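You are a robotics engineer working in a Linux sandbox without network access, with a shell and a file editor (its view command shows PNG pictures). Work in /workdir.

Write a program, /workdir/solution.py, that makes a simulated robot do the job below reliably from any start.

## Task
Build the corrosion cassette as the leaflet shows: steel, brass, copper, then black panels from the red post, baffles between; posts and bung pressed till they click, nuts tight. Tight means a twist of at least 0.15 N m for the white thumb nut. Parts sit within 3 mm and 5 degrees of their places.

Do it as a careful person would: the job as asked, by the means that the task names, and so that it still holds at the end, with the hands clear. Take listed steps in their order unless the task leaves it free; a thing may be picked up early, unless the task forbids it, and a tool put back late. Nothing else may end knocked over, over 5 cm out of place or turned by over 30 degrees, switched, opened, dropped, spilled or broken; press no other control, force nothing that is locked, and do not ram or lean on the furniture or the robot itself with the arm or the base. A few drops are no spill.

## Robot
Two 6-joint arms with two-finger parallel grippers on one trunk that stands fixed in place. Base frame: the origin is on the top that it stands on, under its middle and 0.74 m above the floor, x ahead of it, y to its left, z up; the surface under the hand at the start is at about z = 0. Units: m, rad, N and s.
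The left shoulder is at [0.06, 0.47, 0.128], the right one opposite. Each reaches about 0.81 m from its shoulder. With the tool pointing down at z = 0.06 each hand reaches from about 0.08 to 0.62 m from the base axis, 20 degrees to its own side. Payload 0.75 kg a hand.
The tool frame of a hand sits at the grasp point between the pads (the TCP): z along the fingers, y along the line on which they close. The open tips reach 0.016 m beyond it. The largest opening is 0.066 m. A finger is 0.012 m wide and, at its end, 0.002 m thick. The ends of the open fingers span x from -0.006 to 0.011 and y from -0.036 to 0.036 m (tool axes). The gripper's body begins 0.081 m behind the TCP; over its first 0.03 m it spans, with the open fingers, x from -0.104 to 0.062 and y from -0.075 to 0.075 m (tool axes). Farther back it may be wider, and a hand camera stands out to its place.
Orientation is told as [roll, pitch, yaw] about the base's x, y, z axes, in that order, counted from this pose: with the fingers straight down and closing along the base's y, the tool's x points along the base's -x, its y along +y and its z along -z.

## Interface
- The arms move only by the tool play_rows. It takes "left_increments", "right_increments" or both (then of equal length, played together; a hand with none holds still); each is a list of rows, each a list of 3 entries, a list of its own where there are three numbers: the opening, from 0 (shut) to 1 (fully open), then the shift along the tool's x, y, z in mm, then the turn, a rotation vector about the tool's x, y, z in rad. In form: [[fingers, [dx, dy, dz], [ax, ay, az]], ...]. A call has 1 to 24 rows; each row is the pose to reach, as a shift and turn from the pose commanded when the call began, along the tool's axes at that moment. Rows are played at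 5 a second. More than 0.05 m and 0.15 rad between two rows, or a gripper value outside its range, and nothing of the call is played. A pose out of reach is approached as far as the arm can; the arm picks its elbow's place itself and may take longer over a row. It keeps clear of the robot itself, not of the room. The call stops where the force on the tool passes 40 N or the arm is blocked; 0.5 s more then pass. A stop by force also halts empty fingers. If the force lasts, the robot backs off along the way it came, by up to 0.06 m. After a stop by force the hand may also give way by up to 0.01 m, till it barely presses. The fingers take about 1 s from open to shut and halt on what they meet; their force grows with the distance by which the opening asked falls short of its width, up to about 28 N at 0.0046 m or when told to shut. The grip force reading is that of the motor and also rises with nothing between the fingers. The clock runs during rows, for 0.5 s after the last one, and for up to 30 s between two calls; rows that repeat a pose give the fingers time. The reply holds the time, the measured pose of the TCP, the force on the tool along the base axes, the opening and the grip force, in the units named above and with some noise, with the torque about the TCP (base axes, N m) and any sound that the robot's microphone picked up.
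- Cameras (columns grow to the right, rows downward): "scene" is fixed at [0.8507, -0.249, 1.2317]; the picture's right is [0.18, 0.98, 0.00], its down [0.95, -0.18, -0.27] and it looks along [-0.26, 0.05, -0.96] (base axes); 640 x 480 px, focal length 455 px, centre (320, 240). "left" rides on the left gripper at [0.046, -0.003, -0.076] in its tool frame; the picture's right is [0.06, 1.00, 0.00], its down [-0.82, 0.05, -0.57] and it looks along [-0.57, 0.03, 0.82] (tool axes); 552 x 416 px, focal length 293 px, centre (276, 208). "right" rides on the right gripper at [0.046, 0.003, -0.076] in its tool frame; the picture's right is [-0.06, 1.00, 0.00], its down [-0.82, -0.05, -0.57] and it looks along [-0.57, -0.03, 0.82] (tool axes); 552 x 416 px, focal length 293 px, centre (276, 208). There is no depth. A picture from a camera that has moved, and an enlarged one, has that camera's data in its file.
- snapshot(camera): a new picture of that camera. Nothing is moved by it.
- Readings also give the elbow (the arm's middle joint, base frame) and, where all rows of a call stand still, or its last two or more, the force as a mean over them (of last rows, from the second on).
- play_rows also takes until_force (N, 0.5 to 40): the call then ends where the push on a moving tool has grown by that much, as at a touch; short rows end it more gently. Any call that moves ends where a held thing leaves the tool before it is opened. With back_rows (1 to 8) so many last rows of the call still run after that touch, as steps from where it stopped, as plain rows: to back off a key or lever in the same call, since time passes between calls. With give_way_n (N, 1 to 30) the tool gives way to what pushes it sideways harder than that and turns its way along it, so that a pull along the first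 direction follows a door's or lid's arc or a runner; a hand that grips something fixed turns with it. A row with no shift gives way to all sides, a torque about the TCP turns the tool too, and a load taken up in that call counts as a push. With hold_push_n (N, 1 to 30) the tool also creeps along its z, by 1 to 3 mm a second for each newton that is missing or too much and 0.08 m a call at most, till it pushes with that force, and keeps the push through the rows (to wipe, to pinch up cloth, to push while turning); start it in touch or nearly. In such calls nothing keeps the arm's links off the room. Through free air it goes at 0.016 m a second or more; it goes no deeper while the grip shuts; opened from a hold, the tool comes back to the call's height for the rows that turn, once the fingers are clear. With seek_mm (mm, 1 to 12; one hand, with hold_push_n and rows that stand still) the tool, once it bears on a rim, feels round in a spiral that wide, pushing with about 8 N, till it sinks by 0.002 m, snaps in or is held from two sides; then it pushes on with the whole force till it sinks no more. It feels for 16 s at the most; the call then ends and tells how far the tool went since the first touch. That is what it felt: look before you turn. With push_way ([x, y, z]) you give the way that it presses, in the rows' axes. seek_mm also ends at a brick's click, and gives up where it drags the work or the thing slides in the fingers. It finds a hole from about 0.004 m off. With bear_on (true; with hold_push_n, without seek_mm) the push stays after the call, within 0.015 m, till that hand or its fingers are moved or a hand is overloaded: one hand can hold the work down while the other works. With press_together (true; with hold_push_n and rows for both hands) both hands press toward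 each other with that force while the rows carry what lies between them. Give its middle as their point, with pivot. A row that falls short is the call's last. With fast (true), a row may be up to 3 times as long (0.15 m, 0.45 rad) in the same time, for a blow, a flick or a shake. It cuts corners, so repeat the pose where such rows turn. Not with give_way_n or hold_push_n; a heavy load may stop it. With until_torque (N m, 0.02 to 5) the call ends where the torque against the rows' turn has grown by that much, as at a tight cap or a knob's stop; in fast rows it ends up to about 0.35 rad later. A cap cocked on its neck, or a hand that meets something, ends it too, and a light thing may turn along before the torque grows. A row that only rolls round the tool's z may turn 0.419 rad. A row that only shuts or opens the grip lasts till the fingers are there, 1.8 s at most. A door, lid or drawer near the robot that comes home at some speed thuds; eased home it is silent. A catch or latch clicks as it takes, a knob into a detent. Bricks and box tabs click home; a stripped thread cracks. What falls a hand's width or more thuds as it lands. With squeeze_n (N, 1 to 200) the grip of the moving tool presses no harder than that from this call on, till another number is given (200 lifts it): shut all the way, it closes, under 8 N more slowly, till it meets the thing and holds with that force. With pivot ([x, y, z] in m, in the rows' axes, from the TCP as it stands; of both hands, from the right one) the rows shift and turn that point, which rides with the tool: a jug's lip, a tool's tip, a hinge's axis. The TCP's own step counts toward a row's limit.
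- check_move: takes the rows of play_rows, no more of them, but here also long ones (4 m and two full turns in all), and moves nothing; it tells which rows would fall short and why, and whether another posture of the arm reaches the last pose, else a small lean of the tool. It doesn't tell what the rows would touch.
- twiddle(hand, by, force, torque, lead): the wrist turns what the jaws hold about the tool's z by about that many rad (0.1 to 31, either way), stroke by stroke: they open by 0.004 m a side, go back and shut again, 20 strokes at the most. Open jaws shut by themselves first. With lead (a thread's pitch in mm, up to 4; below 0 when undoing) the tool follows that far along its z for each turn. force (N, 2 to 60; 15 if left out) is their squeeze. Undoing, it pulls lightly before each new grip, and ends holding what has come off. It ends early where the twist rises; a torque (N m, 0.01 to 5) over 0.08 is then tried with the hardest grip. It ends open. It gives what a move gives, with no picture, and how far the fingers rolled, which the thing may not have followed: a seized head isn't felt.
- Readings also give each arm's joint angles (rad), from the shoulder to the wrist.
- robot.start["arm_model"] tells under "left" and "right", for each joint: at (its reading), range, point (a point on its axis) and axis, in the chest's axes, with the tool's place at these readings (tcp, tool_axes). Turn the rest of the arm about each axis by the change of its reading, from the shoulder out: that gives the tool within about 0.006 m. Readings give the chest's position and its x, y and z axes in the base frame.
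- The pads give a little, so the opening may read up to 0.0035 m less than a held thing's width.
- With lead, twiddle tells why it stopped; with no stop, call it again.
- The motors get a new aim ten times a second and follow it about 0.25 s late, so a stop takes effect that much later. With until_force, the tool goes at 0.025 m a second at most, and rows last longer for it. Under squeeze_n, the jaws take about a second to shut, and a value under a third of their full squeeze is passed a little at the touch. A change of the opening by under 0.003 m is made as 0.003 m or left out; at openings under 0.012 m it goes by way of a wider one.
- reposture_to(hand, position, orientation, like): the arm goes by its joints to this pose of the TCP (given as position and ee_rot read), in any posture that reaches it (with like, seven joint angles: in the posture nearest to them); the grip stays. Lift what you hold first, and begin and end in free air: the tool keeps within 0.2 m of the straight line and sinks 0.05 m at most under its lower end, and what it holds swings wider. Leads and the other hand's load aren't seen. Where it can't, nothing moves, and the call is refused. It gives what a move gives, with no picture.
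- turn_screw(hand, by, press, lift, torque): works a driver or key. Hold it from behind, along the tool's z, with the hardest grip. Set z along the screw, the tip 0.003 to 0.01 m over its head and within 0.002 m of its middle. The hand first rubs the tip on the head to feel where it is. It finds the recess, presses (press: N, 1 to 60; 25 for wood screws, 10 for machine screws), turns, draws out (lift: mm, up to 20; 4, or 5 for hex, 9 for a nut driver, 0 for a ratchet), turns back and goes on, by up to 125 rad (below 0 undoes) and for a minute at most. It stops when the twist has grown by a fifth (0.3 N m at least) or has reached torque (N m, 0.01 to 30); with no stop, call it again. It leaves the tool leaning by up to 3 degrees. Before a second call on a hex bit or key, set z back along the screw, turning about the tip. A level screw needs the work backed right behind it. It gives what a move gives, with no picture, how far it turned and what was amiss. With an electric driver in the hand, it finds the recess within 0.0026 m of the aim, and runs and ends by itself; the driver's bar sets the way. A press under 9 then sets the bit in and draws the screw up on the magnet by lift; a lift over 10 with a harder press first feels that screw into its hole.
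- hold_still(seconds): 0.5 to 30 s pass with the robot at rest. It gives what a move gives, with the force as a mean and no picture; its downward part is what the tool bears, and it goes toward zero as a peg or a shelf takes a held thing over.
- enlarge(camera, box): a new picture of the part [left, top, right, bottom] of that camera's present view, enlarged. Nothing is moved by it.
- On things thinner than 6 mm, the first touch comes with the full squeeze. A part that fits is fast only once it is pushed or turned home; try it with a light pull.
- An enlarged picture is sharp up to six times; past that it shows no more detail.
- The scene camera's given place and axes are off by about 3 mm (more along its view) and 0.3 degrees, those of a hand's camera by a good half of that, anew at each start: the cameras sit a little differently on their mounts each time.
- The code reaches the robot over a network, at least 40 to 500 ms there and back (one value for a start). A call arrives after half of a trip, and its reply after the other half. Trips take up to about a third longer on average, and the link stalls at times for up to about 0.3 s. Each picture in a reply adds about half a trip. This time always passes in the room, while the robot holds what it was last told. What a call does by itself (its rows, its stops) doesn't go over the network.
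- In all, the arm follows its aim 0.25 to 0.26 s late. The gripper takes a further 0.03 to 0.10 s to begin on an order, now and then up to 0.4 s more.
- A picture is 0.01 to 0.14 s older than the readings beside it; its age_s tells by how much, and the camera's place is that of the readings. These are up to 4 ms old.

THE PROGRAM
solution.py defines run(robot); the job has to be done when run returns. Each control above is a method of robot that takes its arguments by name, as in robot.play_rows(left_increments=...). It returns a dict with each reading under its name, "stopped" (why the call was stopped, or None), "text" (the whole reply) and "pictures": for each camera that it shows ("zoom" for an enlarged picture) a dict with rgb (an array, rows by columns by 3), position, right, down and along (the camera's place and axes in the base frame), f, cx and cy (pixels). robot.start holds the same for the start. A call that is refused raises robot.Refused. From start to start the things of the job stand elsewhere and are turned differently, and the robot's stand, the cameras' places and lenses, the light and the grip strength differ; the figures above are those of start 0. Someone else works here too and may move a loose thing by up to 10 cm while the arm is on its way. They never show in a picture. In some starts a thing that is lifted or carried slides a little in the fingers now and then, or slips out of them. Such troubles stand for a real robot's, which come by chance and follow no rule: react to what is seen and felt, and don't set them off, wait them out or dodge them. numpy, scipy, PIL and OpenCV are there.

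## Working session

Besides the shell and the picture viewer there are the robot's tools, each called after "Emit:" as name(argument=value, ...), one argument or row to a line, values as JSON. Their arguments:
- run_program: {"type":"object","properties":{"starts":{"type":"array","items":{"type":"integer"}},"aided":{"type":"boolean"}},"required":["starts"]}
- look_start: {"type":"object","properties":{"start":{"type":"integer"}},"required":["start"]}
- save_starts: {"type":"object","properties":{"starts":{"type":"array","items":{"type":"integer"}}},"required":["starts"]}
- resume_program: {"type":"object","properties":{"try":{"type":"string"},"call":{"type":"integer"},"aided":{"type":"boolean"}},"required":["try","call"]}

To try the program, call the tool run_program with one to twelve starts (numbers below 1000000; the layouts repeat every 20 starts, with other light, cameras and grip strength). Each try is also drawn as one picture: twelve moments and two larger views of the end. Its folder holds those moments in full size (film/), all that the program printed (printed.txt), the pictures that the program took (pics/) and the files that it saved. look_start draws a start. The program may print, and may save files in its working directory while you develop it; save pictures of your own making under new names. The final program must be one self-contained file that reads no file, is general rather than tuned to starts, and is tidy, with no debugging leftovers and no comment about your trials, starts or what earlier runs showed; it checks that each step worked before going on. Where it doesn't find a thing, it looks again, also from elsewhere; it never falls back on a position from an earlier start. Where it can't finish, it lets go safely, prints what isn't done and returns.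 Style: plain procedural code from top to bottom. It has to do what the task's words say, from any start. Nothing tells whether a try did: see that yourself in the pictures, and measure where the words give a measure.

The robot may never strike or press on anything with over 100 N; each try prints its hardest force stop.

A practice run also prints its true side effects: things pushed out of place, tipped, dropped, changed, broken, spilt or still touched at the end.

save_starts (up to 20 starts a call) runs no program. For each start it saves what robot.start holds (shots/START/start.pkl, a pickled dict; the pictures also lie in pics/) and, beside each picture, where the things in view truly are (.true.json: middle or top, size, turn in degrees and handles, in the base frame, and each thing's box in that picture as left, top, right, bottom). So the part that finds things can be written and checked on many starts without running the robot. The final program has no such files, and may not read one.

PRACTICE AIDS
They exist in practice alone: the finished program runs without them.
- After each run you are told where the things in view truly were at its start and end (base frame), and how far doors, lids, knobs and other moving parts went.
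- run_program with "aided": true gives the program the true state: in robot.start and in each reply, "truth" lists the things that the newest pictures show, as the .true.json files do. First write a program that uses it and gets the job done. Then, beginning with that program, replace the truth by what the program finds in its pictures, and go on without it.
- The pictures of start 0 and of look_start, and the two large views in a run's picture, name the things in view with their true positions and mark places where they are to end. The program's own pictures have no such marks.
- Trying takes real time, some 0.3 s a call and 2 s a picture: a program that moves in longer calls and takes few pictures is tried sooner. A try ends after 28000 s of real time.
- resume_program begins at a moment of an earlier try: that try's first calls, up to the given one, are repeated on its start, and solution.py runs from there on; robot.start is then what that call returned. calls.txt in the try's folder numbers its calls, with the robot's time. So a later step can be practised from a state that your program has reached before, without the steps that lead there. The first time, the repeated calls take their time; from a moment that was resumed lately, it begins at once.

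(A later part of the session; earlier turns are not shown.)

```bash
cd /workdir/dev; cat p5z_kinds.py p6_room.py p6t_travel.py p7_look.py
```

```text
# ---------------------------------------------------------------- how each kind of part can lie and be held

def grips_at(sites, closings, width, tilts, way=-Z, beyond=8, cost=0.0):
    """Tool frames in a part's frame: pads on a site, closing along a line, tilted about that line."""
    out = []
    for site in sites:
        for y in closings:
            for tilt in tilts:
                z = turn(y, tilt) @ way
                G = frame(np.c_[np.cross(y, z), y, z], np.array(site) * MM) @ shift(-3, 0, beyond - 16)
                out.append((G, width * MM, cost + (min(abs(tilt), 180 - abs(tilt)) / 60) ** 2))
    return out


def kind_of(form, symmetry, rolls, depth, grips, drop=0, steady=0):
    """A kind of part. It may lie in any of the rolls and can be set down in the first few, as many as are steady.

    It goes into its place by depth, and may be let go short of that by drop."""
    points = skin(form, 7)
    grips = [g for g in grips if gap_to(GRIPPER, apply(inv(g[0]), points)).min() > 6 * MM]
    frames, widths, costs = (np.array(column) for column in zip(*grips))
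    low, high = points.min(0), points.max(0)
    hull = np.r_[form["corners"][ConvexHull(form["corners"]).vertices], points[RANDOM.permutation(len(points))[:40]]]
    return dict(form=form, skin=points, hull=hull, middle=(low + high) / 2, size=(high - low).max() / 2,
                turns=frame(about(Z, np.arange(symmetry) * 2 * np.pi / symmetry)),
                rests=np.array([frame(turn(axis, degrees)) for axis, degrees in rolls]),
                depth=depth * MM, drop=drop * MM, steady=steady, grips=frames, widths=widths, costs=costs)


TILTS = range(-60, 61, 15)
STEEP = range(-90, 91, 15)
UPRIGHT, ON_SIDE, ON_OTHER_SIDE, ON_HEAD = ((X, degrees) for degrees in (0, 90, -90, 180))
KINDS = dict(
    bung=kind_of(BUNG, 24, (ON_SIDE, ON_HEAD, UPRIGHT), 8, grips_at([(0, 0, 9)], [Y], 18, range(-150, 151, 15), beyond=6),
                 steady=2),
    rail=kind_of(RAIL, 1, (UPRIGHT, ON_SIDE, ON_OTHER_SIDE, ON_HEAD), 14, [
        grip for x, cost in ((10, 0), (30, 2)) for sites in [[(-x, 0, 13), (x, 0, 13)]] for grip in
        grips_at(sites, [Y, -Y], 14, [*TILTS, 150, 180, -150], cost=cost)
        + [g for way in (Y, -Y) for g in grips_at(np.subtract(sites, [0, 0, 2]), [Z, -Z], 22, (-30, 0, 30), way, 4, cost + 2)]]),
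    panel=kind_of(PANEL, 2, ((Y, 90),), 14, grips_at([(0, 0, 50)], [X], 3, TILTS)
                  + grips_at([(0, -13, 50), (0, 13, 50)], [X], 3, STEEP, cost=0.3)
                  + grips_at([(0, 0, 30)], [Y], 50, (-90, 90), beyond=1.5, cost=4)),
    post=kind_of(POST, 4, (ON_SIDE, UPRIGHT), 13, [
        grip for z, cost in ((58, 0), (40, 0.5), (22, 1)) for grip in
        grips_at([(0, 0, z)], [turn(Z, a) @ Y for a in (0, 30, 60)], 18, STEEP, beyond=7, cost=cost)]),
    keeper=kind_of(KEEPER, 2, (UPRIGHT, ON_SIDE), 26, [
        grip for x, cost in ((0, 0), (15, 0.7), (30, 2.5)) for sites in [[(-x, 0, 7.5), (x, 0, 7.5)]] for grip in
        grips_at(sites, [Y], 20, TILTS, beyond=6.5, cost=cost)
        + [g for way in (Y, -Y) for g in grips_at(np.subtract(sites, [0, 0, 1.5]), [Z], 12, (-30, 0, 30), way, 6, cost + 2)]], drop=4),
    nut=kind_of(NUT, 24, (UPRIGHT, ON_HEAD, ON_SIDE), 14, grips_at([(0, 0, 14.5)], [Y], 27, range(-180, 180, 15), beyond=6),
                steady=3),
    tag=kind_of(TAG, 1, (ON_SIDE, ON_OTHER_SIDE), 14, grips_at([(x, 0, 35) for x in (-12, 0, 12)], [Y, -Y], 3, STEEP, beyond=6)
                + grips_at([(0, 0, 35)], [X, -X], 40, (-15, 0, 15), beyond=6, cost=0.5)
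                + grips_at([(0, 0, 21)], [X, -X], 40, (-90, 90), beyond=1.5, cost=4), drop=5))


# ---------------------------------------------------------------- the room: what stands where, and how much space is left

GRID_CORNER, GRID_SIZE = np.array([-0.05, -0.8]), (900, 1600)
REACHES = np.array([0, 1, 2, 3, 5, 7, 10, 14, 20, 28, 38, 50, 65, 85], np.int16)
ROOM = {}
FINGER_SKINS = [np.r_[near[near[:, 2] > -20 * MM], far[far[:, 2] <= -20 * MM]]
                for near, far in ((skin(finger, 6), skin(finger, 14)) for finger in FINGERS)]
GRIPPER_SKIN = skin(GRIPPER, 22)


def things(but=(), held=True):
    """The shapes and frames of everything that is known to be there."""
    return [(node["form"], where(name)) for name, node in NODES.items()
            if node.get("known") and name not in but and (held or node["parent"] not in HANDS)]


def finger_things(hand, forms=FINGERS):
    return [(form, where(hand) @ frame(p=side * ARM[hand]["width"] / 2 * Y)) for form, side in zip(forms, (-1, 1))]


def arm_things(hand):
    _, elbow, wrist, _ = chain(hand, joints(hand))
    ends = ((ARM[hand]["shoulder"], elbow), (elbow, wrist))
    return (finger_things(hand) + [(GRIPPER, where(hand))]
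            + [(form, frame(swing(Z, b - a), a)) for form, (a, b) in zip(LINKS, ends)])


def map_room(but=()):
    """Draw the heights of all that stands still, and the greatest height within each of several reaches."""
    heights = np.zeros(GRID_SIZE, np.int16)
    for form, T in things(but, held=False) + [(FOOT, frame(p=ARM[hand]["shoulder"] * [1, 1, 0])) for hand in HANDS]:
        for body in form["solids"]:
            corners = (apply(T, body["corners"])[:, :2] - GRID_CORNER) / MM
            low, high = np.clip([np.floor(corners.min(0)), np.ceil(corners.max(0)) + 1], 0, GRID_SIZE).astype(int)
            cells = np.stack(np.mgrid[low[0]:high[0], low[1]:high[1]], -1) * MM + GRID_CORNER
            normals = body["planes"][:, :3] @ T[:3, :3].T + 1e-9 * Z
            limits = (normals @ T[:3, 3] - body["planes"][:, 3] - cells @ normals[:, :2].T) / normals[:, 2]
            top, bottom = limits[..., normals[:, 2] > 0].min(-1), limits[..., normals[:, 2] < 0].max(-1)
            patch = heights[low[0]:high[0], low[1]:high[1]]
            patch[:] = np.maximum(patch, np.where(top > bottom, np.rint(top / MM), 0))
    layers = [heights]
    for reach in range(1, REACHES[-1] + 1):
        heights = cv2.dilate(heights, cv2.getStructuringElement(cv2.MORPH_RECT if reach % 2 else cv2.MORPH_CROSS, (3, 3)))
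        if reach in REACHES:
            layers.append(heights)
    ROOM["relief"] = np.stack(layers, -1).reshape(-1, len(REACHES))


def relief_at(points):
    cells = np.clip(np.rint((points[..., :2] - GRID_CORNER) / MM).astype(np.int32), 0, np.subtract(GRID_SIZE, 1))
    return ROOM["relief"].take(cells[..., 0] * GRID_SIZE[1] + cells[..., 1], 0)


def room_at(points):
    """About how far each point is from all that stands still; below zero it is inside."""
    above = np.rint(points[..., 2:] / MM).astype(np.int16) - relief_at(points)
    return np.minimum(above, REACHES).max(-1) * MM


def hand_points(opening):
    """Points on a hand, in its tool frame, and the room that each needs round it."""
    fingers = np.concatenate([points + side * opening / 2 * Y for points, side in zip(FINGER_SKINS, (-1, 1))])
    points = np.r_[fingers, GRIPPER_SKIN]
    return points, np.interp(points[:, 2], [-0.12, -0.075, -0.02], [8 * MM, 4 * MM, 0])


def link_points(hand, q):
    _, elbow, wrist, _ = chain(hand, q)
    shoulder = ARM[hand]["shoulder"]
    return np.stack([shoulder + s * (elbow - shoulder) for s in np.linspace(0.4, 1, 5)]
                    + [elbow + s * (wrist - elbow) for s in np.linspace(0.125, 1, 8)], -2)


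def load_points(hand):
    """The same as hand_points for the hand as it is now, with what it holds."""
    points, needs = hand_points(max(ARM[hand]["width"], ARM[hand]["opening"]))
    if ARM[hand]["holds"]:
        node = NODES[ARM[hand]["holds"]]
        more = apply(node["T"], node["kind"]["skin"])
        points, needs = np.r_[points, more], np.r_[needs, np.zeros(len(more))]
    return points, needs


def room_for(hand, q, alone=False):
    """The least room round an arm and its load, the other arm included, at each set of joint angles."""
    points, needs = load_points(hand)
    links = link_points(hand, q)
    points = np.concatenate([apply(tool_at(hand, q), points), links], -2)
    needs = np.r_[needs, np.full(links.shape[-2], 0.04)]
    room = np.minimum(room_at(points), 0.78 - np.abs(points[..., 1]))
    other = OTHER[hand]
    for cloud, radius in () if alone else ((apply(where(other), load_points(other)[0]), 3 * MM),
                                           (link_points(other, joints(other)), 0.04)):
        near = ((points > cloud.min(0) - 0.11) & (points < cloud.max(0) + 0.11)).all(-1)
        room[near] = np.minimum(room[near], cKDTree(cloud).query(points[near], distance_upper_bound=radius + 0.07)[0] - radius)
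    return (room - needs).min(-1)


# ---------------------------------------------------------------- getting about

class Trouble(Exception):
    """A step did not work out as planned."""


def strain(q):
    """What a posture costs: an elbow near straight is clumsy, and so is any joint near its end."""
    near_end = np.delete(np.minimum(q - LOWEST, HIGHEST - q), 2, -1).min(-1)
    cost = np.interp(q[..., 2], [0.33, 0.5, 0.7, 1.0], [6, 2.5, 0.8, 0]) + np.interp(near_end, [0, 0.2], [1.5, 0])
    return np.where(leeway(q) < 0, np.inf, cost)


def resting_posture(hand):
    return np.array([SIDE[hand] * 0.45, -0.3, 2.0, 0, 1.3, 0])


def shortfall(hand, corners):
    """How much room a way through joint space lacks; little is asked for near its ends."""
    path = in_rows(hand, np.array(corners), 0.6)
    path = np.r_[[corners[0]], path]
    room = room_for(hand, path)
    gone = np.r_[0, np.cumsum(np.linalg.norm(np.diff(tool_at(hand, path)[:, :3, 3], axis=0), axis=1))]
    wanted = np.minimum(np.minimum(room[0] + 0.25 * gone, room[-1] + 0.25 * (gone[-1] - gone)) - 3 * MM, 25 * MM)
    return (wanted - room).max()


def route_to(hand, goal):
    """The shortest way with room enough: straight, lifted at either end, or drawn in on the way."""
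    start, up, routes = joints(hand), np.eye(6)[1], []
    for first in (0, 0.1, 0.2, 0.35, 0.55):
        for last in (0, 0.1, 0.2, 0.35, 0.55):
            a, b = start - first * up, goal - last * up
            routes.append([start, a, b, goal])
            if first == last:
                routes += [[start, a, (a + b) / 2 + np.array([0, -1, 1, 0, 0, 0]) * tuck, b, goal] for tuck in (0.3, 0.7)]
                routes += [[start, a, np.r_[p[:k], q[k:]], b, goal] for p, q in ((a, b), (b, a)) for k in (1, 3)]
    routes = [route for route in routes if leeway(np.array(route)).min() >= min(leeway(start), leeway(goal), 0) - 0.05]
    routes.sort(key=lambda route: np.linalg.norm(np.diff(route, axis=0) * [1, 1, 0.7, 0.3, 0.3, 0.2], axis=1).sum())
    best = (np.inf, None)
    for route in routes:
        best = min(best, (shortfall(hand, route), route), key=lambda pair: pair[0])
        if best[0] <= 0:
            break
    return best


def travel(hand, goal, make_way=True):
    """Go to a posture round everything; the other arm makes way if it has to."""
    other = OTHER[hand]
    for _ in range(3):
        if make_way and room_for(hand, goal[None], alone=True)[0] > room_for(hand, goal[None])[0] < 15 * MM:
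            rest(other)
        lack, route = route_to(hand, goal)
        if lack > 5 * MM and make_way and np.abs(joints(other) - resting_posture(other)).max() > 0.1:
            rest(other)
            lack, route = route_to(hand, goal)
        if lack > 18 * MM:
            raise Trouble(f"no free way for the {hand} arm")
        if not play(hand, in_rows(hand, np.array(route))):
            return
    raise Trouble(f"the {hand} arm is held up on its way")


def rest(hand):
    if np.abs(joints(hand) - resting_posture(hand)).max() > 0.05:
        travel(hand, resting_posture(hand), False)


# ---------------------------------------------------------------- measuring with the cameras

def plain_view(camera):
    """The whole field of a camera as it stands, without taking a picture."""
    picture = LINK["first pictures"][camera]
    return dict(rgb=picture["rgb"], T=where(camera + " lens"), f=picture["f"],
                centre=np.array([picture["cx"], picture["cy"]]) - 0.5)


def take_picture(camera, corners=None):
    """A new picture, enlarged to hold the given pixels of the whole field."""
    size = np.array(plain_view(camera)["rgb"].shape[1::-1])
    low, high = (0 * size, size) if corners is None else (corners.min(0).clip(0, size), corners.max(0).clip(0, size))
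    half = max(1 / 6, ((high - low) / size).max()) * size / 2
    if half[0] > 0.45 * size[0]:
        picture = call("snapshot", camera=camera)["pictures"][camera]
    else:
        middle = np.clip((low + high) / 2, half, size - half)
        edges = np.rint(np.r_[middle - half, middle + half]).astype(int).tolist()
        picture = call("enlarge", camera=camera, box=edges)["pictures"]["zoom"]
    creep = np.eye(4) if camera == "scene" else inv(ARM[camera]["read"] @ ARM[camera]["mount"]) @ camera_frame(picture)
    return dict(view_of(picture, where(camera + " lens") @ creep), camera=camera, creep=creep)


def picture_of(camera, points, margin=0.012):
    around = (points[:, None] + margin * np.r_[np.eye(3), -np.eye(3)]).reshape(-1, 3)
    return take_picture(camera, project(plain_view(camera), around))


def screens_for(camera, but):
    """All that may hide something from a camera."""
    out = things(but)
    for hand in HANDS:
        out += finger_things(hand) if hand == camera else arm_things(hand)
    return out


def group_of(name):
    """A thing's own shape with the parts that sit fast on it."""
    names = [other for other, node in NODES.items() if node["parent"] == name and node.get("fast")]
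    return [name] + names, [(NODES[name]["form"], np.eye(4))] + [(NODES[n]["form"], NODES[n]["T"]) for n in names]


def refresh(view):
    """Give a view the place of its camera as it is now believed to be."""
    view["T"] = where(view["camera"] + " lens") @ view["creep"]
    return view


def try_fit(name, view, spread=0, parts=None, screens=None):
    """Fit a thing to a picture without believing it yet."""
    lens = refresh(view)["camera"] + " lens"
    names, parts = ([name], parts) if parts else group_of(name)
    prior = 2 * spread_against(name, lens) + doubt(0.5, 0.2) + spread
    screens = screens_for(view["camera"], names) if screens is None else screens
    T, information, share, count = fit([view], parts, where(name), prior, screens)
    step = step_of(inv(where(name)) @ T)
    return dict(name=name, lens=lens, T=T, step=step, information=information, share=share, count=count,
                pull=(information + np.linalg.inv(prior)) @ step)


def believe(found, floor=doubt(0.12, 0.08)):
    """Take a fit into the belief; no picture is trusted to better than about a tenth of a millimetre."""
    soften = np.linalg.inv(np.eye(6) + found["information"] @ floor)
    learn(sway_against(found["name"], found["lens"]), soften @ found["information"], soften @ found["pull"])


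def measure(name, view, least=0.7, stray=None):
    """Measure a thing in a picture: True if it is there, False if not, None if it is out of sight.

    If it fits badly where it should be, it is looked for as far off as it may have strayed."""
    found = try_fit(name, view)
    if found["count"] < 25:
        return None
    for size in (0.1, 1) if stray is not None else ():
        if found["share"] < 0.85:
            farther = try_fit(name, view, size * stray)
            if farther["count"] > 0.5 * found["count"] and farther["share"] > max(least, found["share"]) + 0.07:
                loosen(name, size * stray)
                found = farther
    if found["share"] >= least:
        believe(found)
    return found["share"] >= least


def corners_of(name):
    return apply(where(name), NODES[name]["form"]["corners"])


def learn_lens(hand):
    """The open fingertips show where the lens sits on its hand."""
    parts = [(form, inv(where(hand)) @ T) for form, T in finger_things(hand, FINGERTIPS)]
    found = try_fit(hand, take_picture(hand), parts=parts, screens=[])
    if found["share"] > 0.75:
        believe(found)


def sight(hand, tool, groups, screens):
    """How much of each group of points a hand's camera would see from a tool frame: the least share."""
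    view = dict(plain_view(hand), T=tool @ NODES[hand + " lens"]["T"])
    own = [(form, tool @ inv(where(hand)) @ T) for form, T in finger_things(hand)]
    points = np.concatenate(groups)
    seen = inside(view, project(view, points), 15) & ((points - view["T"][:3, 3]) @ view["T"][:3, 2] > 0.03)
    seen[seen] = ~hidden(points[seen], view["T"][:3, 3], own, 3 * MM)
    seen[seen] = ~hidden(points[seen], view["T"][:3, 3], screens)
    return min(part.mean() for part in np.split(seen, np.cumsum([len(group) for group in groups])[:-1]))


def aim_camera(hand, groups, distance, liking, but=(), content=0.0):
    """Bring a hand's camera to where it sees the groups of points well, from a direction that it likes.

    It stays where it is if that costs less than it is content with, or about as little as any other place."""
    count, target = 5000, np.mean([group.mean(0) for group in groups], 0)
    ways = unit(RANDOM.normal(size=(count, 3)))
    ways[:, 2] = np.abs(ways[:, 2])
    sideways = unit(np.cross(ways, RANDOM.normal(size=(count, 3))))
    R = np.stack([sideways, np.cross(-ways, sideways), -ways], -1) @ about(X, RANDOM.uniform(-0.4, 0.05, count))
    cameras = frame(R, target + ways * distance * RANDOM.uniform(0.8, 2, (count, 1)))
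    tools = np.r_[where(hand)[None], cameras @ inv(NODES[hand + " lens"]["T"])]
    q = joints_to(hand, tools)
    eyes = (tools @ NODES[hand + " lens"]["T"])[:, :3, 3] - target
    costs = 0.5 * strain(q) + 3 * np.abs(np.log(np.linalg.norm(eyes, axis=1) / distance)) + liking(unit(eyes))
    costs[1:] += 0.7 + 0.3 * np.linalg.norm(q[1:] - q[0], axis=1)
    order = np.r_[0, np.argsort(costs[1:])[:240] + 1]
    order = order[np.isfinite(costs[order])]
    screens, best = things(but) + arm_things(OTHER[hand]), (np.inf, None)
    for batch in np.array_split(order, 12):
        if len(batch) and costs[batch].min() < best[0]:
            for k in batch[room_for(hand, q[batch]) > np.where(batch, 30 * MM, 20 * MM)]:
                cost = costs[k] + 8 * (1 - sight(hand, tools[k], groups, screens)) if costs[k] < best[0] else np.inf
                best = min(best, (cost - 100 * (k == 0 and cost < content), k), key=lambda pair: pair[0])
    if best[1]:
        travel(hand, q[best[1]], False)
    return best[1] is not None
```

```bash
cd /workdir/dev; cat p8_find.py
```

```text
# ---------------------------------------------------------------- finding things by their colours

TABLE = np.array([0.79, 0.765, 0.69])
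COLOURS = dict(  # ranges of hue, saturation and value, once the table has been given its own colour
    red=(-12, 13, 0.4, 1, 0.2, 2), green=(105, 158, 0.2, 1, 0.15, 2), orange=(16, 38, 0.33, 1, 0.5, 2),
    blue=(200, 230, 0.28, 1, 0.2, 2), purple=(238, 310, 0.25, 1, 0.15, 2), teal=(165, 196, 0.24, 1, 0.25, 2),
    brass=(42, 66, 0.42, 1, 0.2, 2), copper=(10, 30, 0.45, 1, 0.1, 1), black=(0, 360, 0, 1, 0, 0.26),
    white=(0, 360, 0, 0.11, 0.6, 2), steel=(0, 360, 0, 0.3, 0.26, 0.72), grey=(0, 360, 0, 0.11, 0.2, 0.68),
    paper=(0, 360, 0, 0.07, 0.55, 2), table=(25, 70, 0.07, 0.25, 0.55, 2), dark=(0, 360, 0, 1, 0, 0.62))
WORK_AREA = np.array([(x, y, 0) for x in np.arange(0.2, 0.75, 0.02) for y in np.arange(-0.66, 0.67, 0.02)])


def survey():
    """The scene camera's view of the work area, put together from enlarged pictures."""
    zoom, tile = 3.2, np.array([200, 150])
    whole = take_picture("scene")
    rgb = cv2.resize(whole["rgb"], None, fx=zoom, fy=zoom, interpolation=cv2.INTER_CUBIC)
    centre = (whole["centre"] + 0.5) * zoom - 0.5
    pixels = project(whole, WORK_AREA)
    pixels = pixels[inside(whole, pixels)]
    first = np.floor(pixels.min(0))
    for cell in np.unique((pixels - first) // (tile - 4), axis=0):
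        part = take_picture("scene", first + cell * (tile - 4) + [0 * tile, tile])
        scale = zoom * whole["f"] / part["f"]
        warp = np.c_[scale * np.eye(2), centre - scale * part["centre"]]
        x0, y0, x1, y1 = np.r_[warp[:, 2], warp[:, 2] + scale * np.array(part["rgb"].shape[1::-1])].clip(0).astype(int)
        gain = rgb[y0:y1, x0:x1].mean((0, 1)) / part["rgb"].mean((0, 1))
        evened = (part["rgb"] * gain).clip(0, 255).astype(np.uint8)
        cv2.warpAffine(evened, warp, rgb.shape[1::-1], rgb, cv2.INTER_LINEAR, cv2.BORDER_TRANSPARENT)
    view = dict(whole, rgb=rgb, f=zoom * whole["f"], centre=centre)
    balance(view)
    return view


def balance(view):
    """Give a view its colours as hue, saturation and value, by the colour of the table in it."""
    points = WORK_AREA[inside(view, project(view, WORK_AREA)) & ((WORK_AREA - view["T"][:3, 3]) @ view["T"][:3, 2] > 0.05)]
    bare = ~hidden(points, view["T"][:3, 3], screens_for(view["camera"], ()), 5 * MM) & (points[:, 0] < 0.7)
    colours = sample(view["rgb"], project(view, points[None, bare if bare.sum() > 10 else slice(None)]))[0]
    colours = colours[colours[:, 0] >= np.median(colours[:, 0]) * 0.85]
    white = np.median(colours, 0) / TABLE
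    smooth = cv2.GaussianBlur(view["rgb"], (0, 0), 0.8)
    view["hsv"] = cv2.cvtColor((smooth / white).astype(np.float32), cv2.COLOR_RGB2HSV)
    view["masks"], view["scale"] = {}, view["f"] * MM / view["T"][2, 3] * -view["T"][2, 2]


def stands_out(view):
    """Where a view differs from its surroundings in tint or brightness."""
    small = cv2.resize(view["rgb"], None, fx=0.25, fy=0.25, interpolation=cv2.INTER_AREA)
    around = cv2.resize(cv2.medianBlur(small, 2 * int(view["f"] * 8 * MM) + 1), view["rgb"].shape[1::-1])
    red, green, blue = cv2.split(cv2.GaussianBlur(tone_of(view["rgb"]) - tone_of(around), (0, 0), 1.2))
    return (np.abs(blue - red) > 0.035) | (np.abs(green) > 0.13)


def mask_of(view, colour, blur=0):
    """Where a view shows a colour, blurred by about so many millimetres."""
    masks = view["masks"]
    if (colour, 0) not in masks:
        h0, h1, s0, s1, v0, v1 = COLOURS[colour]
        h, s, v = cv2.split(view["hsv"])
        mask = ((h - h0) % 360 <= h1 - h0) & (s >= s0) & (s <= s1) & (v >= v0) & (v <= v1)
        masks[colour, 0] = (mask & stands_out(view) if colour in ("white", "steel", "grey") else mask).astype(np.float32)
    if (colour, blur) not in masks:
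        masks[colour, blur] = cv2.GaussianBlur(masks[colour, 0], (0, 0), view["scale"] * blur)
    return masks[colour, blur]


def crop(view, points):
    """The part of a large view round these points."""
    pixels = project(refresh(view), points)
    x0, y0 = np.clip(pixels.min(0) - 80, 0, np.array(view["rgb"].shape[1::-1]) - 20).astype(int)
    x1, y1 = np.maximum(pixels.max(0) + 80, [x0 + 20, y0 + 20]).astype(int)
    rgb = view["rgb"][y0:y1, x0:x1]
    return dict(view, rgb=rgb, tone=tone_of(rgb), blurred={}, centre=view["centre"] - [x0, y0])


def likeness(view, pattern, frames, blur=0.7):
    """How well a pattern of (points, colour, weight) matches the view at each frame; at most one."""
    total = 0
    for points, colour, weight in pattern:
        pixels = project(view, apply(frames, points))
        total = total + weight * (sample(mask_of(view, colour, blur), pixels)[..., 0] * inside(view, pixels, 0)).mean(-1)
    return total / sum(weight for _, _, weight in pattern if weight > 0)


def hunt(view, colour, points, rate, pose, size, rest=None):
    """Search the work area for the frames that rate best, with some of the points on the colour. Best first."""
    rows, columns = np.nonzero(mask_of(view, colour)[::2, ::2] > 0.5)
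    pixels = np.c_[columns, rows] * 2
    pixels = pixels[(np.abs(on_level(view, pixels, 0.01) - WORK_AREA.mean(0)) < [0.34, 0.72, 1]).all(1)]
    if not len(pixels):
        return []
    count = min(8000, 1000 + 3 * len(pixels))
    frames = frame(about(Z, RANDOM.uniform(0, 2 * np.pi, count))) @ pose
    anchors = apply(frames, points[RANDOM.integers(len(points), size=count), None])[:, 0]
    pixels = pixels[RANDOM.integers(len(pixels), size=count)]
    for _ in range(3 if rest else 1):
        frames[:, :2, 3] = (on_level(view, pixels, anchors[:, 2:] + frames[:, 2:3, 3]) - anchors)[:, :2]
        frames = rest(frames) if rest else frames
    for step, keep in ((0, 200), (16, 120), (12, 80), (10, 60), (8, 40), (6, 30), (5, 30), (4, 30), (3, 30), (2, 30), (1, 30)):
        tries = np.repeat(frames[:, None], 20 if step else 1, 1)
        noise = RANDOM.normal(size=tries.shape[:2] + (3,)) * step * MM * RANDOM.choice([0.3, 1], tries.shape[:2] + (3,))
        noise[:, 0] = 0
        tries[..., :3, :3] = about(Z, noise[..., 2] / size) @ tries[..., :3, :3]
        tries[..., :2, 3] += noise[..., :2]
        tries = rest(tries) if rest else tries
        scores = rate(tries.reshape(-1, 4, 4), 0.7 if 0 < step < 4 else 2 if 0 < step < 8 else min(6, round(size * 150))).reshape(tries.shape[:2])
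        frames, scores = tries[np.arange(len(tries)), scores.argmax(1)], scores.max(1)
        order = np.argsort(-scores)
        cells = np.c_[frames[order, :2, 3] // max(0.7 * size, 0.025), np.rint(frames[order, :2, :2].reshape(-1, 4) * 1.2)]
        order = order[np.sort(np.unique(cells, axis=0, return_index=True)[1])][:keep]
        frames, scores = frames[order], scores[order]
    return list(zip(frames, scores))


def patch(xs, ys, zs):
    return np.array([(x, y, z) for x in xs for y in ys for z in zs]) * MM


def set_fixture(name, form, view, pattern, size):
    """Find one of the large things that stand flat on the table; of its likely places the edges decide."""
    hits, fits = hunt(view, pattern[0][1], pattern[0][0], lambda T, blur: likeness(view, pattern, T, blur), np.eye(4), size), []
    middle = form["bounds"][0].mean(0) * [1, 1, 0]
    for T in [T @ frame(turn(Z, spin), middle) @ frame(p=-middle) for T, _ in hits[:3] for spin in (0, 180)]:
        T, _, share, _ = fit([crop(view, apply(T, form["corners"]))], [(form, np.eye(4))], T,
                             upright_doubt(T, [5, 5, 0.1], [0.02, 0.02, 2]), things([name]))
        fits.append((likeness(view, pattern, T[None])[0] + 0.5 * share, T))
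    score, T = max(fits + [(0.55, np.eye(4))], key=lambda pair: pair[0])
    set_node(name, T, upright_doubt(T, [8, 8, 0.15], [0.03, 0.03, 2]), form=form)
    NODES[name]["known"] = score > 0.55 and bool(measure(name, crop(view, corners_of(name)), 0.35))
    return NODES[name]["known"]


def find_fixtures(view):
    """Find the base by its rings, the two boards by their colours and the leaflet by its paper."""
    base = [(ring_points(13.4, 18, -148) * MM, "red", 1), (ring_points(13.4, 18, 148) * MM, "green", 1),
            (ring_points(9.4, 18, -80, -48) * MM, "orange", 1), (patch(range(-120, 121, 30), (-55, 0, 55), [18]), "table", -1)]
    rim = np.r_[patch((-88, 88), range(-120, 190, 20), [6]), patch(range(-80, 81, 20), (188,), [6])]
    beyond = np.r_[patch((-104, 104), range(-120, 190, 20), [0]), patch(range(-80, 81, 20), (-146, 204), [0])]
    rack = [(rim, "teal", 2), (beyond, "teal", -2), (patch((18, 30, 42), [152], (30, 42)), "purple", 0.7),
            (patch(range(-75, -10, 15), (135, 155, 175), [6]), "teal", 1), (patch((-63, -21, 21, 63), (-85, -65), [55]), "teal", -1)]
    board = [(patch([x], [y], range(28, 85, 6)), colour, 1) for (x, y), colour in zip(CUPS, ("red", "green"))]
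    board += [(patch(range(-135, 136, 15), (-6, 6), [26]), "table", -1), (patch(range(-135, 136, 15), (-6, 6), [26]), "blue", -1)]
    border = np.r_[patch([0], (-205, 205), range(10, 290, 20)), patch([0], range(-200, 201, 20), (6, 292))]
    beyond = np.r_[patch([0], (-220, 220), range(10, 200, 20)), patch([0], range(-200, 201, 20), (-14,))]
    leaflet = [(apply(SHEET, border), "paper", 2), (apply(SHEET, beyond), "table", 1),
               (apply(SHEET, patch([0], range(45, 190, 20), (25, 40, 55))), "dark", 1)]
    wanted = (("base", BASE, base, 0.15), ("rack", RACK, rack, 0.15), ("board", BOARD, board, 0.1), ("leaflet", LEAFLET, leaflet, 0.2))
    return all([is_known(name) or set_fixture(name, form, view, pattern, size) for name, form, pattern, size in wanted])


def is_known(name):
    return NODES.get(name, {}).get("known", False)


def add_part(name, kind, colour, parent=None, T=np.eye(4), spread=doubt(1, 1)):
    set_node(name, T, spread, parent, kind=KINDS[kind], form=KINDS[kind]["form"], colour=colour, known=bool(parent))


def let_rest(kind, frames):
    """Lower or raise frames of a part until it rests on what is there."""
    points = apply(frames, kind["hull"])
    return moved(frames, (relief_at(points)[..., 0] * MM - points[..., 2]).max(-1)[..., None] * Z)


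def without_known(view, colour):
    """The view with a colour wiped where the leaflet, an arm or a known thing of that colour stands."""
    mask = mask_of(view, colour).copy()
    names = [name for name, node in NODES.items() if is_known(name) and (node.get("colour") == colour or name == "leaflet")]
    covers = [(NODES[name]["form"], where(name)) for name in names] + arm_things("left") + arm_things("right")
    outlines = [apply(T, body["corners"]) for form, T in covers for body in form["solids"]]
    for ring, x, y in (("red", -148, 0), ("green", 148, 0), ("orange", -80, -48)):
        if ring == colour:
            outlines.append(apply(where("base"), ring_points(17 if y == 0 else 12, 18, x, y) * MM))
    for corners in outlines:
        hull = cv2.convexHull(np.rint(project(view, corners)).astype(np.int32))
        cv2.fillConvexPoly(mask, hull, 0)
        cv2.polylines(mask, [hull], True, 0, 5)
    return dict(view, masks={(colour, 0): mask})


def fills_outline(view, colour, points, frames, blur=0.7):
    """How well a colour fills the outline of a body at each frame, and stops there."""
    pixels = project(view, apply(frames, points))
    ways = ring_points(1, 0, n=20)[:, :2]
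    rim = np.take_along_axis(pixels, (pixels @ ways.T).argmax(1)[..., None], 1)
    rim = np.concatenate([rim, (rim + np.roll(rim, 1, 1)) / 2], 1)
    out = np.r_[ways, unit(ways + np.roll(ways, 1, 0))] * MM * view["f"] / np.linalg.norm(
        frames[:, None, :3, 3:] - view["T"][:3, 3:], axis=2)
    body, within, beyond = (sample(mask_of(view, colour, blur), p)[..., 0].mean(1)
                            for p in (pixels, rim - 1.5 * out, rim + (1.5 + blur) * out))
    return (body + within) / 2 - 1.2 * beyond


def likely_frames(name, view):
    """Where a part may lie, in any of its ways, best first. Its colour tells where to look, its edges decide."""
    kind, colour = NODES[name]["kind"], NODES[name]["colour"]
    wiped, hits, fits = without_known(refresh(view), colour), [], []
    for pose in kind["rests"]:
        found = hunt(wiped, colour, kind["hull"], lambda T, blur: fills_outline(wiped, colour, kind["hull"], T, blur), pose,
                     kind["size"], lambda T: let_rest(kind, T))
        spots = np.array([apply(T, kind["middle"]) for T, _ in found])
        hits += [hit for k, hit in enumerate(found) if (np.linalg.norm(spots[:k] - spots[k], axis=1) > 0.03).all()][:4]
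    for T, score in hits:
        middle, part = apply(T, kind["middle"]), crop(view, apply(T, kind["hull"]))
        for spin in (0, 180) if score > max(0.2, max(score for _, score in hits) - 0.25) else ():
            guess = frame(turn(Z, spin), middle) @ moved(T, -middle)
            spread = upright_doubt(guess, [2, 2, 1.5], np.degrees(np.array([1.5, 1.5, 3]) * MM / kind["size"]).clip(1, 7))
            guess, _, share, count = fit([part], [(kind["form"], np.eye(4))], guess, spread, things(), most=900)
            fits.append((fills_outline(wiped, colour, kind["hull"], guess[None])[0], count * (share - 0.55), count, guess, spread))
    longest = max([entry[2] for entry in fits] + [1])
    return [entry[3:] for entry in sorted(fits, key=lambda entry: -entry[0] - 1.5 * entry[1] / longest)]


def find_loose(name, view):
    """Search the whole work area for a part, and check the find in an enlarged picture."""
    NODES[name]["known"] = False
    map_room()
    for guess, spread in likely_frames(name, view)[:2]:
        set_node(name, inv(where("scene lens")) @ guess, spread, "scene lens")
        if measure(name, picture_of("scene", corners_of(name)), 0.6, doubt(8, 3)):
            attach(name, None)
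            NODES[name]["known"] = True
            break
    return NODES[name]["known"]


PANEL_LOOKS = dict(steel=(170, 0.2, 0.33), brass=(54, 0.68, 0.47), copper=(20, 0.78, 0.22), black=(174, 0.17, 0.11),
                   white=(75, 0.08, 0.72))
PANEL_ORDER = ("steel", "steel", "white", "brass", "brass", "white", "copper", "copper", "white", "black", "black")


def colour_code(hsv):
    hue, saturation, value = np.moveaxis(np.asarray(hsv, float), -1, 0)
    return np.stack([saturation * np.cos(np.radians(hue)) / 0.14, saturation * np.sin(np.radians(hue)) / 0.14,
                     np.log(value + 0.02) / 0.33], -1)


def note_colour(name, view):
    """Keep the colour that a panel shows in a view, and whether its edges are there."""
    eye, T = refresh(view)["T"][:3, 3], where(name)
    points = apply(T, patch([1.5 * np.sign(apply(inv(T), eye)[0])], range(-20, 21, 5), range(25, 56, 5)))
    points = points[inside(view, project(view, points)) & ~hidden(points, eye, screens_for(view["camera"], [name]), 2 * MM)]
    if len(points) > 5:
        x, y = np.rint(project(view, points)).astype(int).T
        weight = len(points) * (unit(eye - T[:3, 3]) @ T[:3, 0]) ** 2 + 0.01
        NODES[name]["looks"].append((np.median(colour_code(view["hsv"][y, x]), 0), weight))
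    found = try_fit(name, crop(view, corners_of(name)))
    NODES[name]["shares"].append((found["share"], found["count"] + 0.01))


def sort_panels(view):
    """Give the kit's eleven colours to the slots of the rack that match them best; one slot is empty."""
    names = [f"panel {k}" for k in range(len(RACK_SLOTS))]
    costs = np.zeros((len(names), len(names)))
    for row, name in zip(costs, names):
        note_colour(name, view)
        code, there = (np.average([value for value, _ in notes], 0, [weight for _, weight in notes])
                       for notes in (NODES[name]["looks"], NODES[name]["shares"]))
        row[:-1] = [np.linalg.norm(code - colour_code(PANEL_LOOKS[colour])) ** 1.5 for colour in PANEL_ORDER]
        row[-1] = 40 * there
    for name, column in zip(names, linear_sum_assignment(costs)[1]):
        NODES[name].update(colour=(*PANEL_ORDER, None)[column], known=column < len(PANEL_ORDER))


def find_parts(view):
    """Note the parts that stand in their holders, and search for those that lie loose."""
    leaning = doubt([0.4, 1.5, 0.1], [0.5, 1.5, 0.7])
    for k, (x, y) in enumerate(RACK_SLOTS):
        add_part(f"panel {k}", "panel", None, "rack", shift(x, y, 6), leaning)
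        NODES[f"panel {k}"].update(looks=[(np.zeros(3), 1e-6)], shares=[])
    sort_panels(view)
    add_part("tag", "tag", "purple", "rack", shift(30, 152, 6), doubt([0.7, 0.4, 0.1], [1.5, 0.5, 0.7]))
    add_part("keeper", "keeper", "grey", "board", shift(0, 0, 14), doubt([1.5, 1.5, 0.2], [0.3, 0.1, 0.5]))
    for colour, (x, y) in zip(("red", "green"), CUPS):
        add_part(colour + " post", "post", colour, "board", shift(x, y, 20), doubt([0.5, 0.5, 0.2], [1, 1, 3]))
    for name in ("keeper", "red post", "green post", "tag"):
        NODES[name]["known"] = measure(name, crop(view, corners_of(name)), 0.45) is not False
    for name, colour in (("rail 1", "blue"), ("rail 2", "blue"), ("nut 1", "white"), ("nut 2", "white"), ("bung", "orange")):
        add_part(name, name.split()[0], colour)
        find_loose(name, view)


def get_bearings(hand):
    """A few looks from different sides tell how an arm truly stands against its readings."""
    own, sure = ("board" if hand == "left" else "rack"), False
    learn_lens(hand)
    for name, azimuth in (("base", 130), (own, 70), (own, 250), ("base", 60), (own, 0), ("base", 180)):
        way = turn(Z, SIDE[hand] * azimuth) @ unit([1, 0, 1.1])
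        plate = apply(where(name), NODES[name]["form"]["solids"][0]["corners"]) + 0.01 * Z
        plate = (plate + plate.mean(0)) / 2
        if not aim_camera(hand, [plate], 0.28, lambda ways: 6 * (1 - ways @ way), list(NODES)):
            continue
        view = take_picture(hand)
        if not sure:
            parts = [(form, inv(where("base")) @ T) for form, T in things(["leaflet"])]
            found = try_fit("base", view, parts=parts, screens=finger_things(hand))
            if found["share"] < 0.55 or found["count"] < 100:
                continue
            believe(found, doubt(1.5, 0.5))
        sure = any([measure(other, view) for other in ("base", own, "keeper", "rail 1", "rail 2") if is_known(other)])
        if sure and name == "rack":
            balance(view)
            sort_panels(view)
    return sure


def take_stock():
    """Move both arms out of the view, find everything, and let each arm get its bearings."""
    for hand in HANDS:
        lifted = joints(hand) + [0, -0.25, 0.1, 0, 0, 0]
        play(hand, in_rows(hand, np.array([joints(hand), lifted, resting_posture(hand)])))
    for _ in range(3):
        view = survey()
        if find_fixtures(view):
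            break
    else:
        raise Trouble("the base, the boards or the leaflet cannot be seen")
    find_parts(view)
    map_room()
    for hand in HANDS:
        if not (get_bearings(hand) or get_bearings(hand)):
            raise Trouble(f"the {hand} camera does not show the work")
        rest(hand)
```

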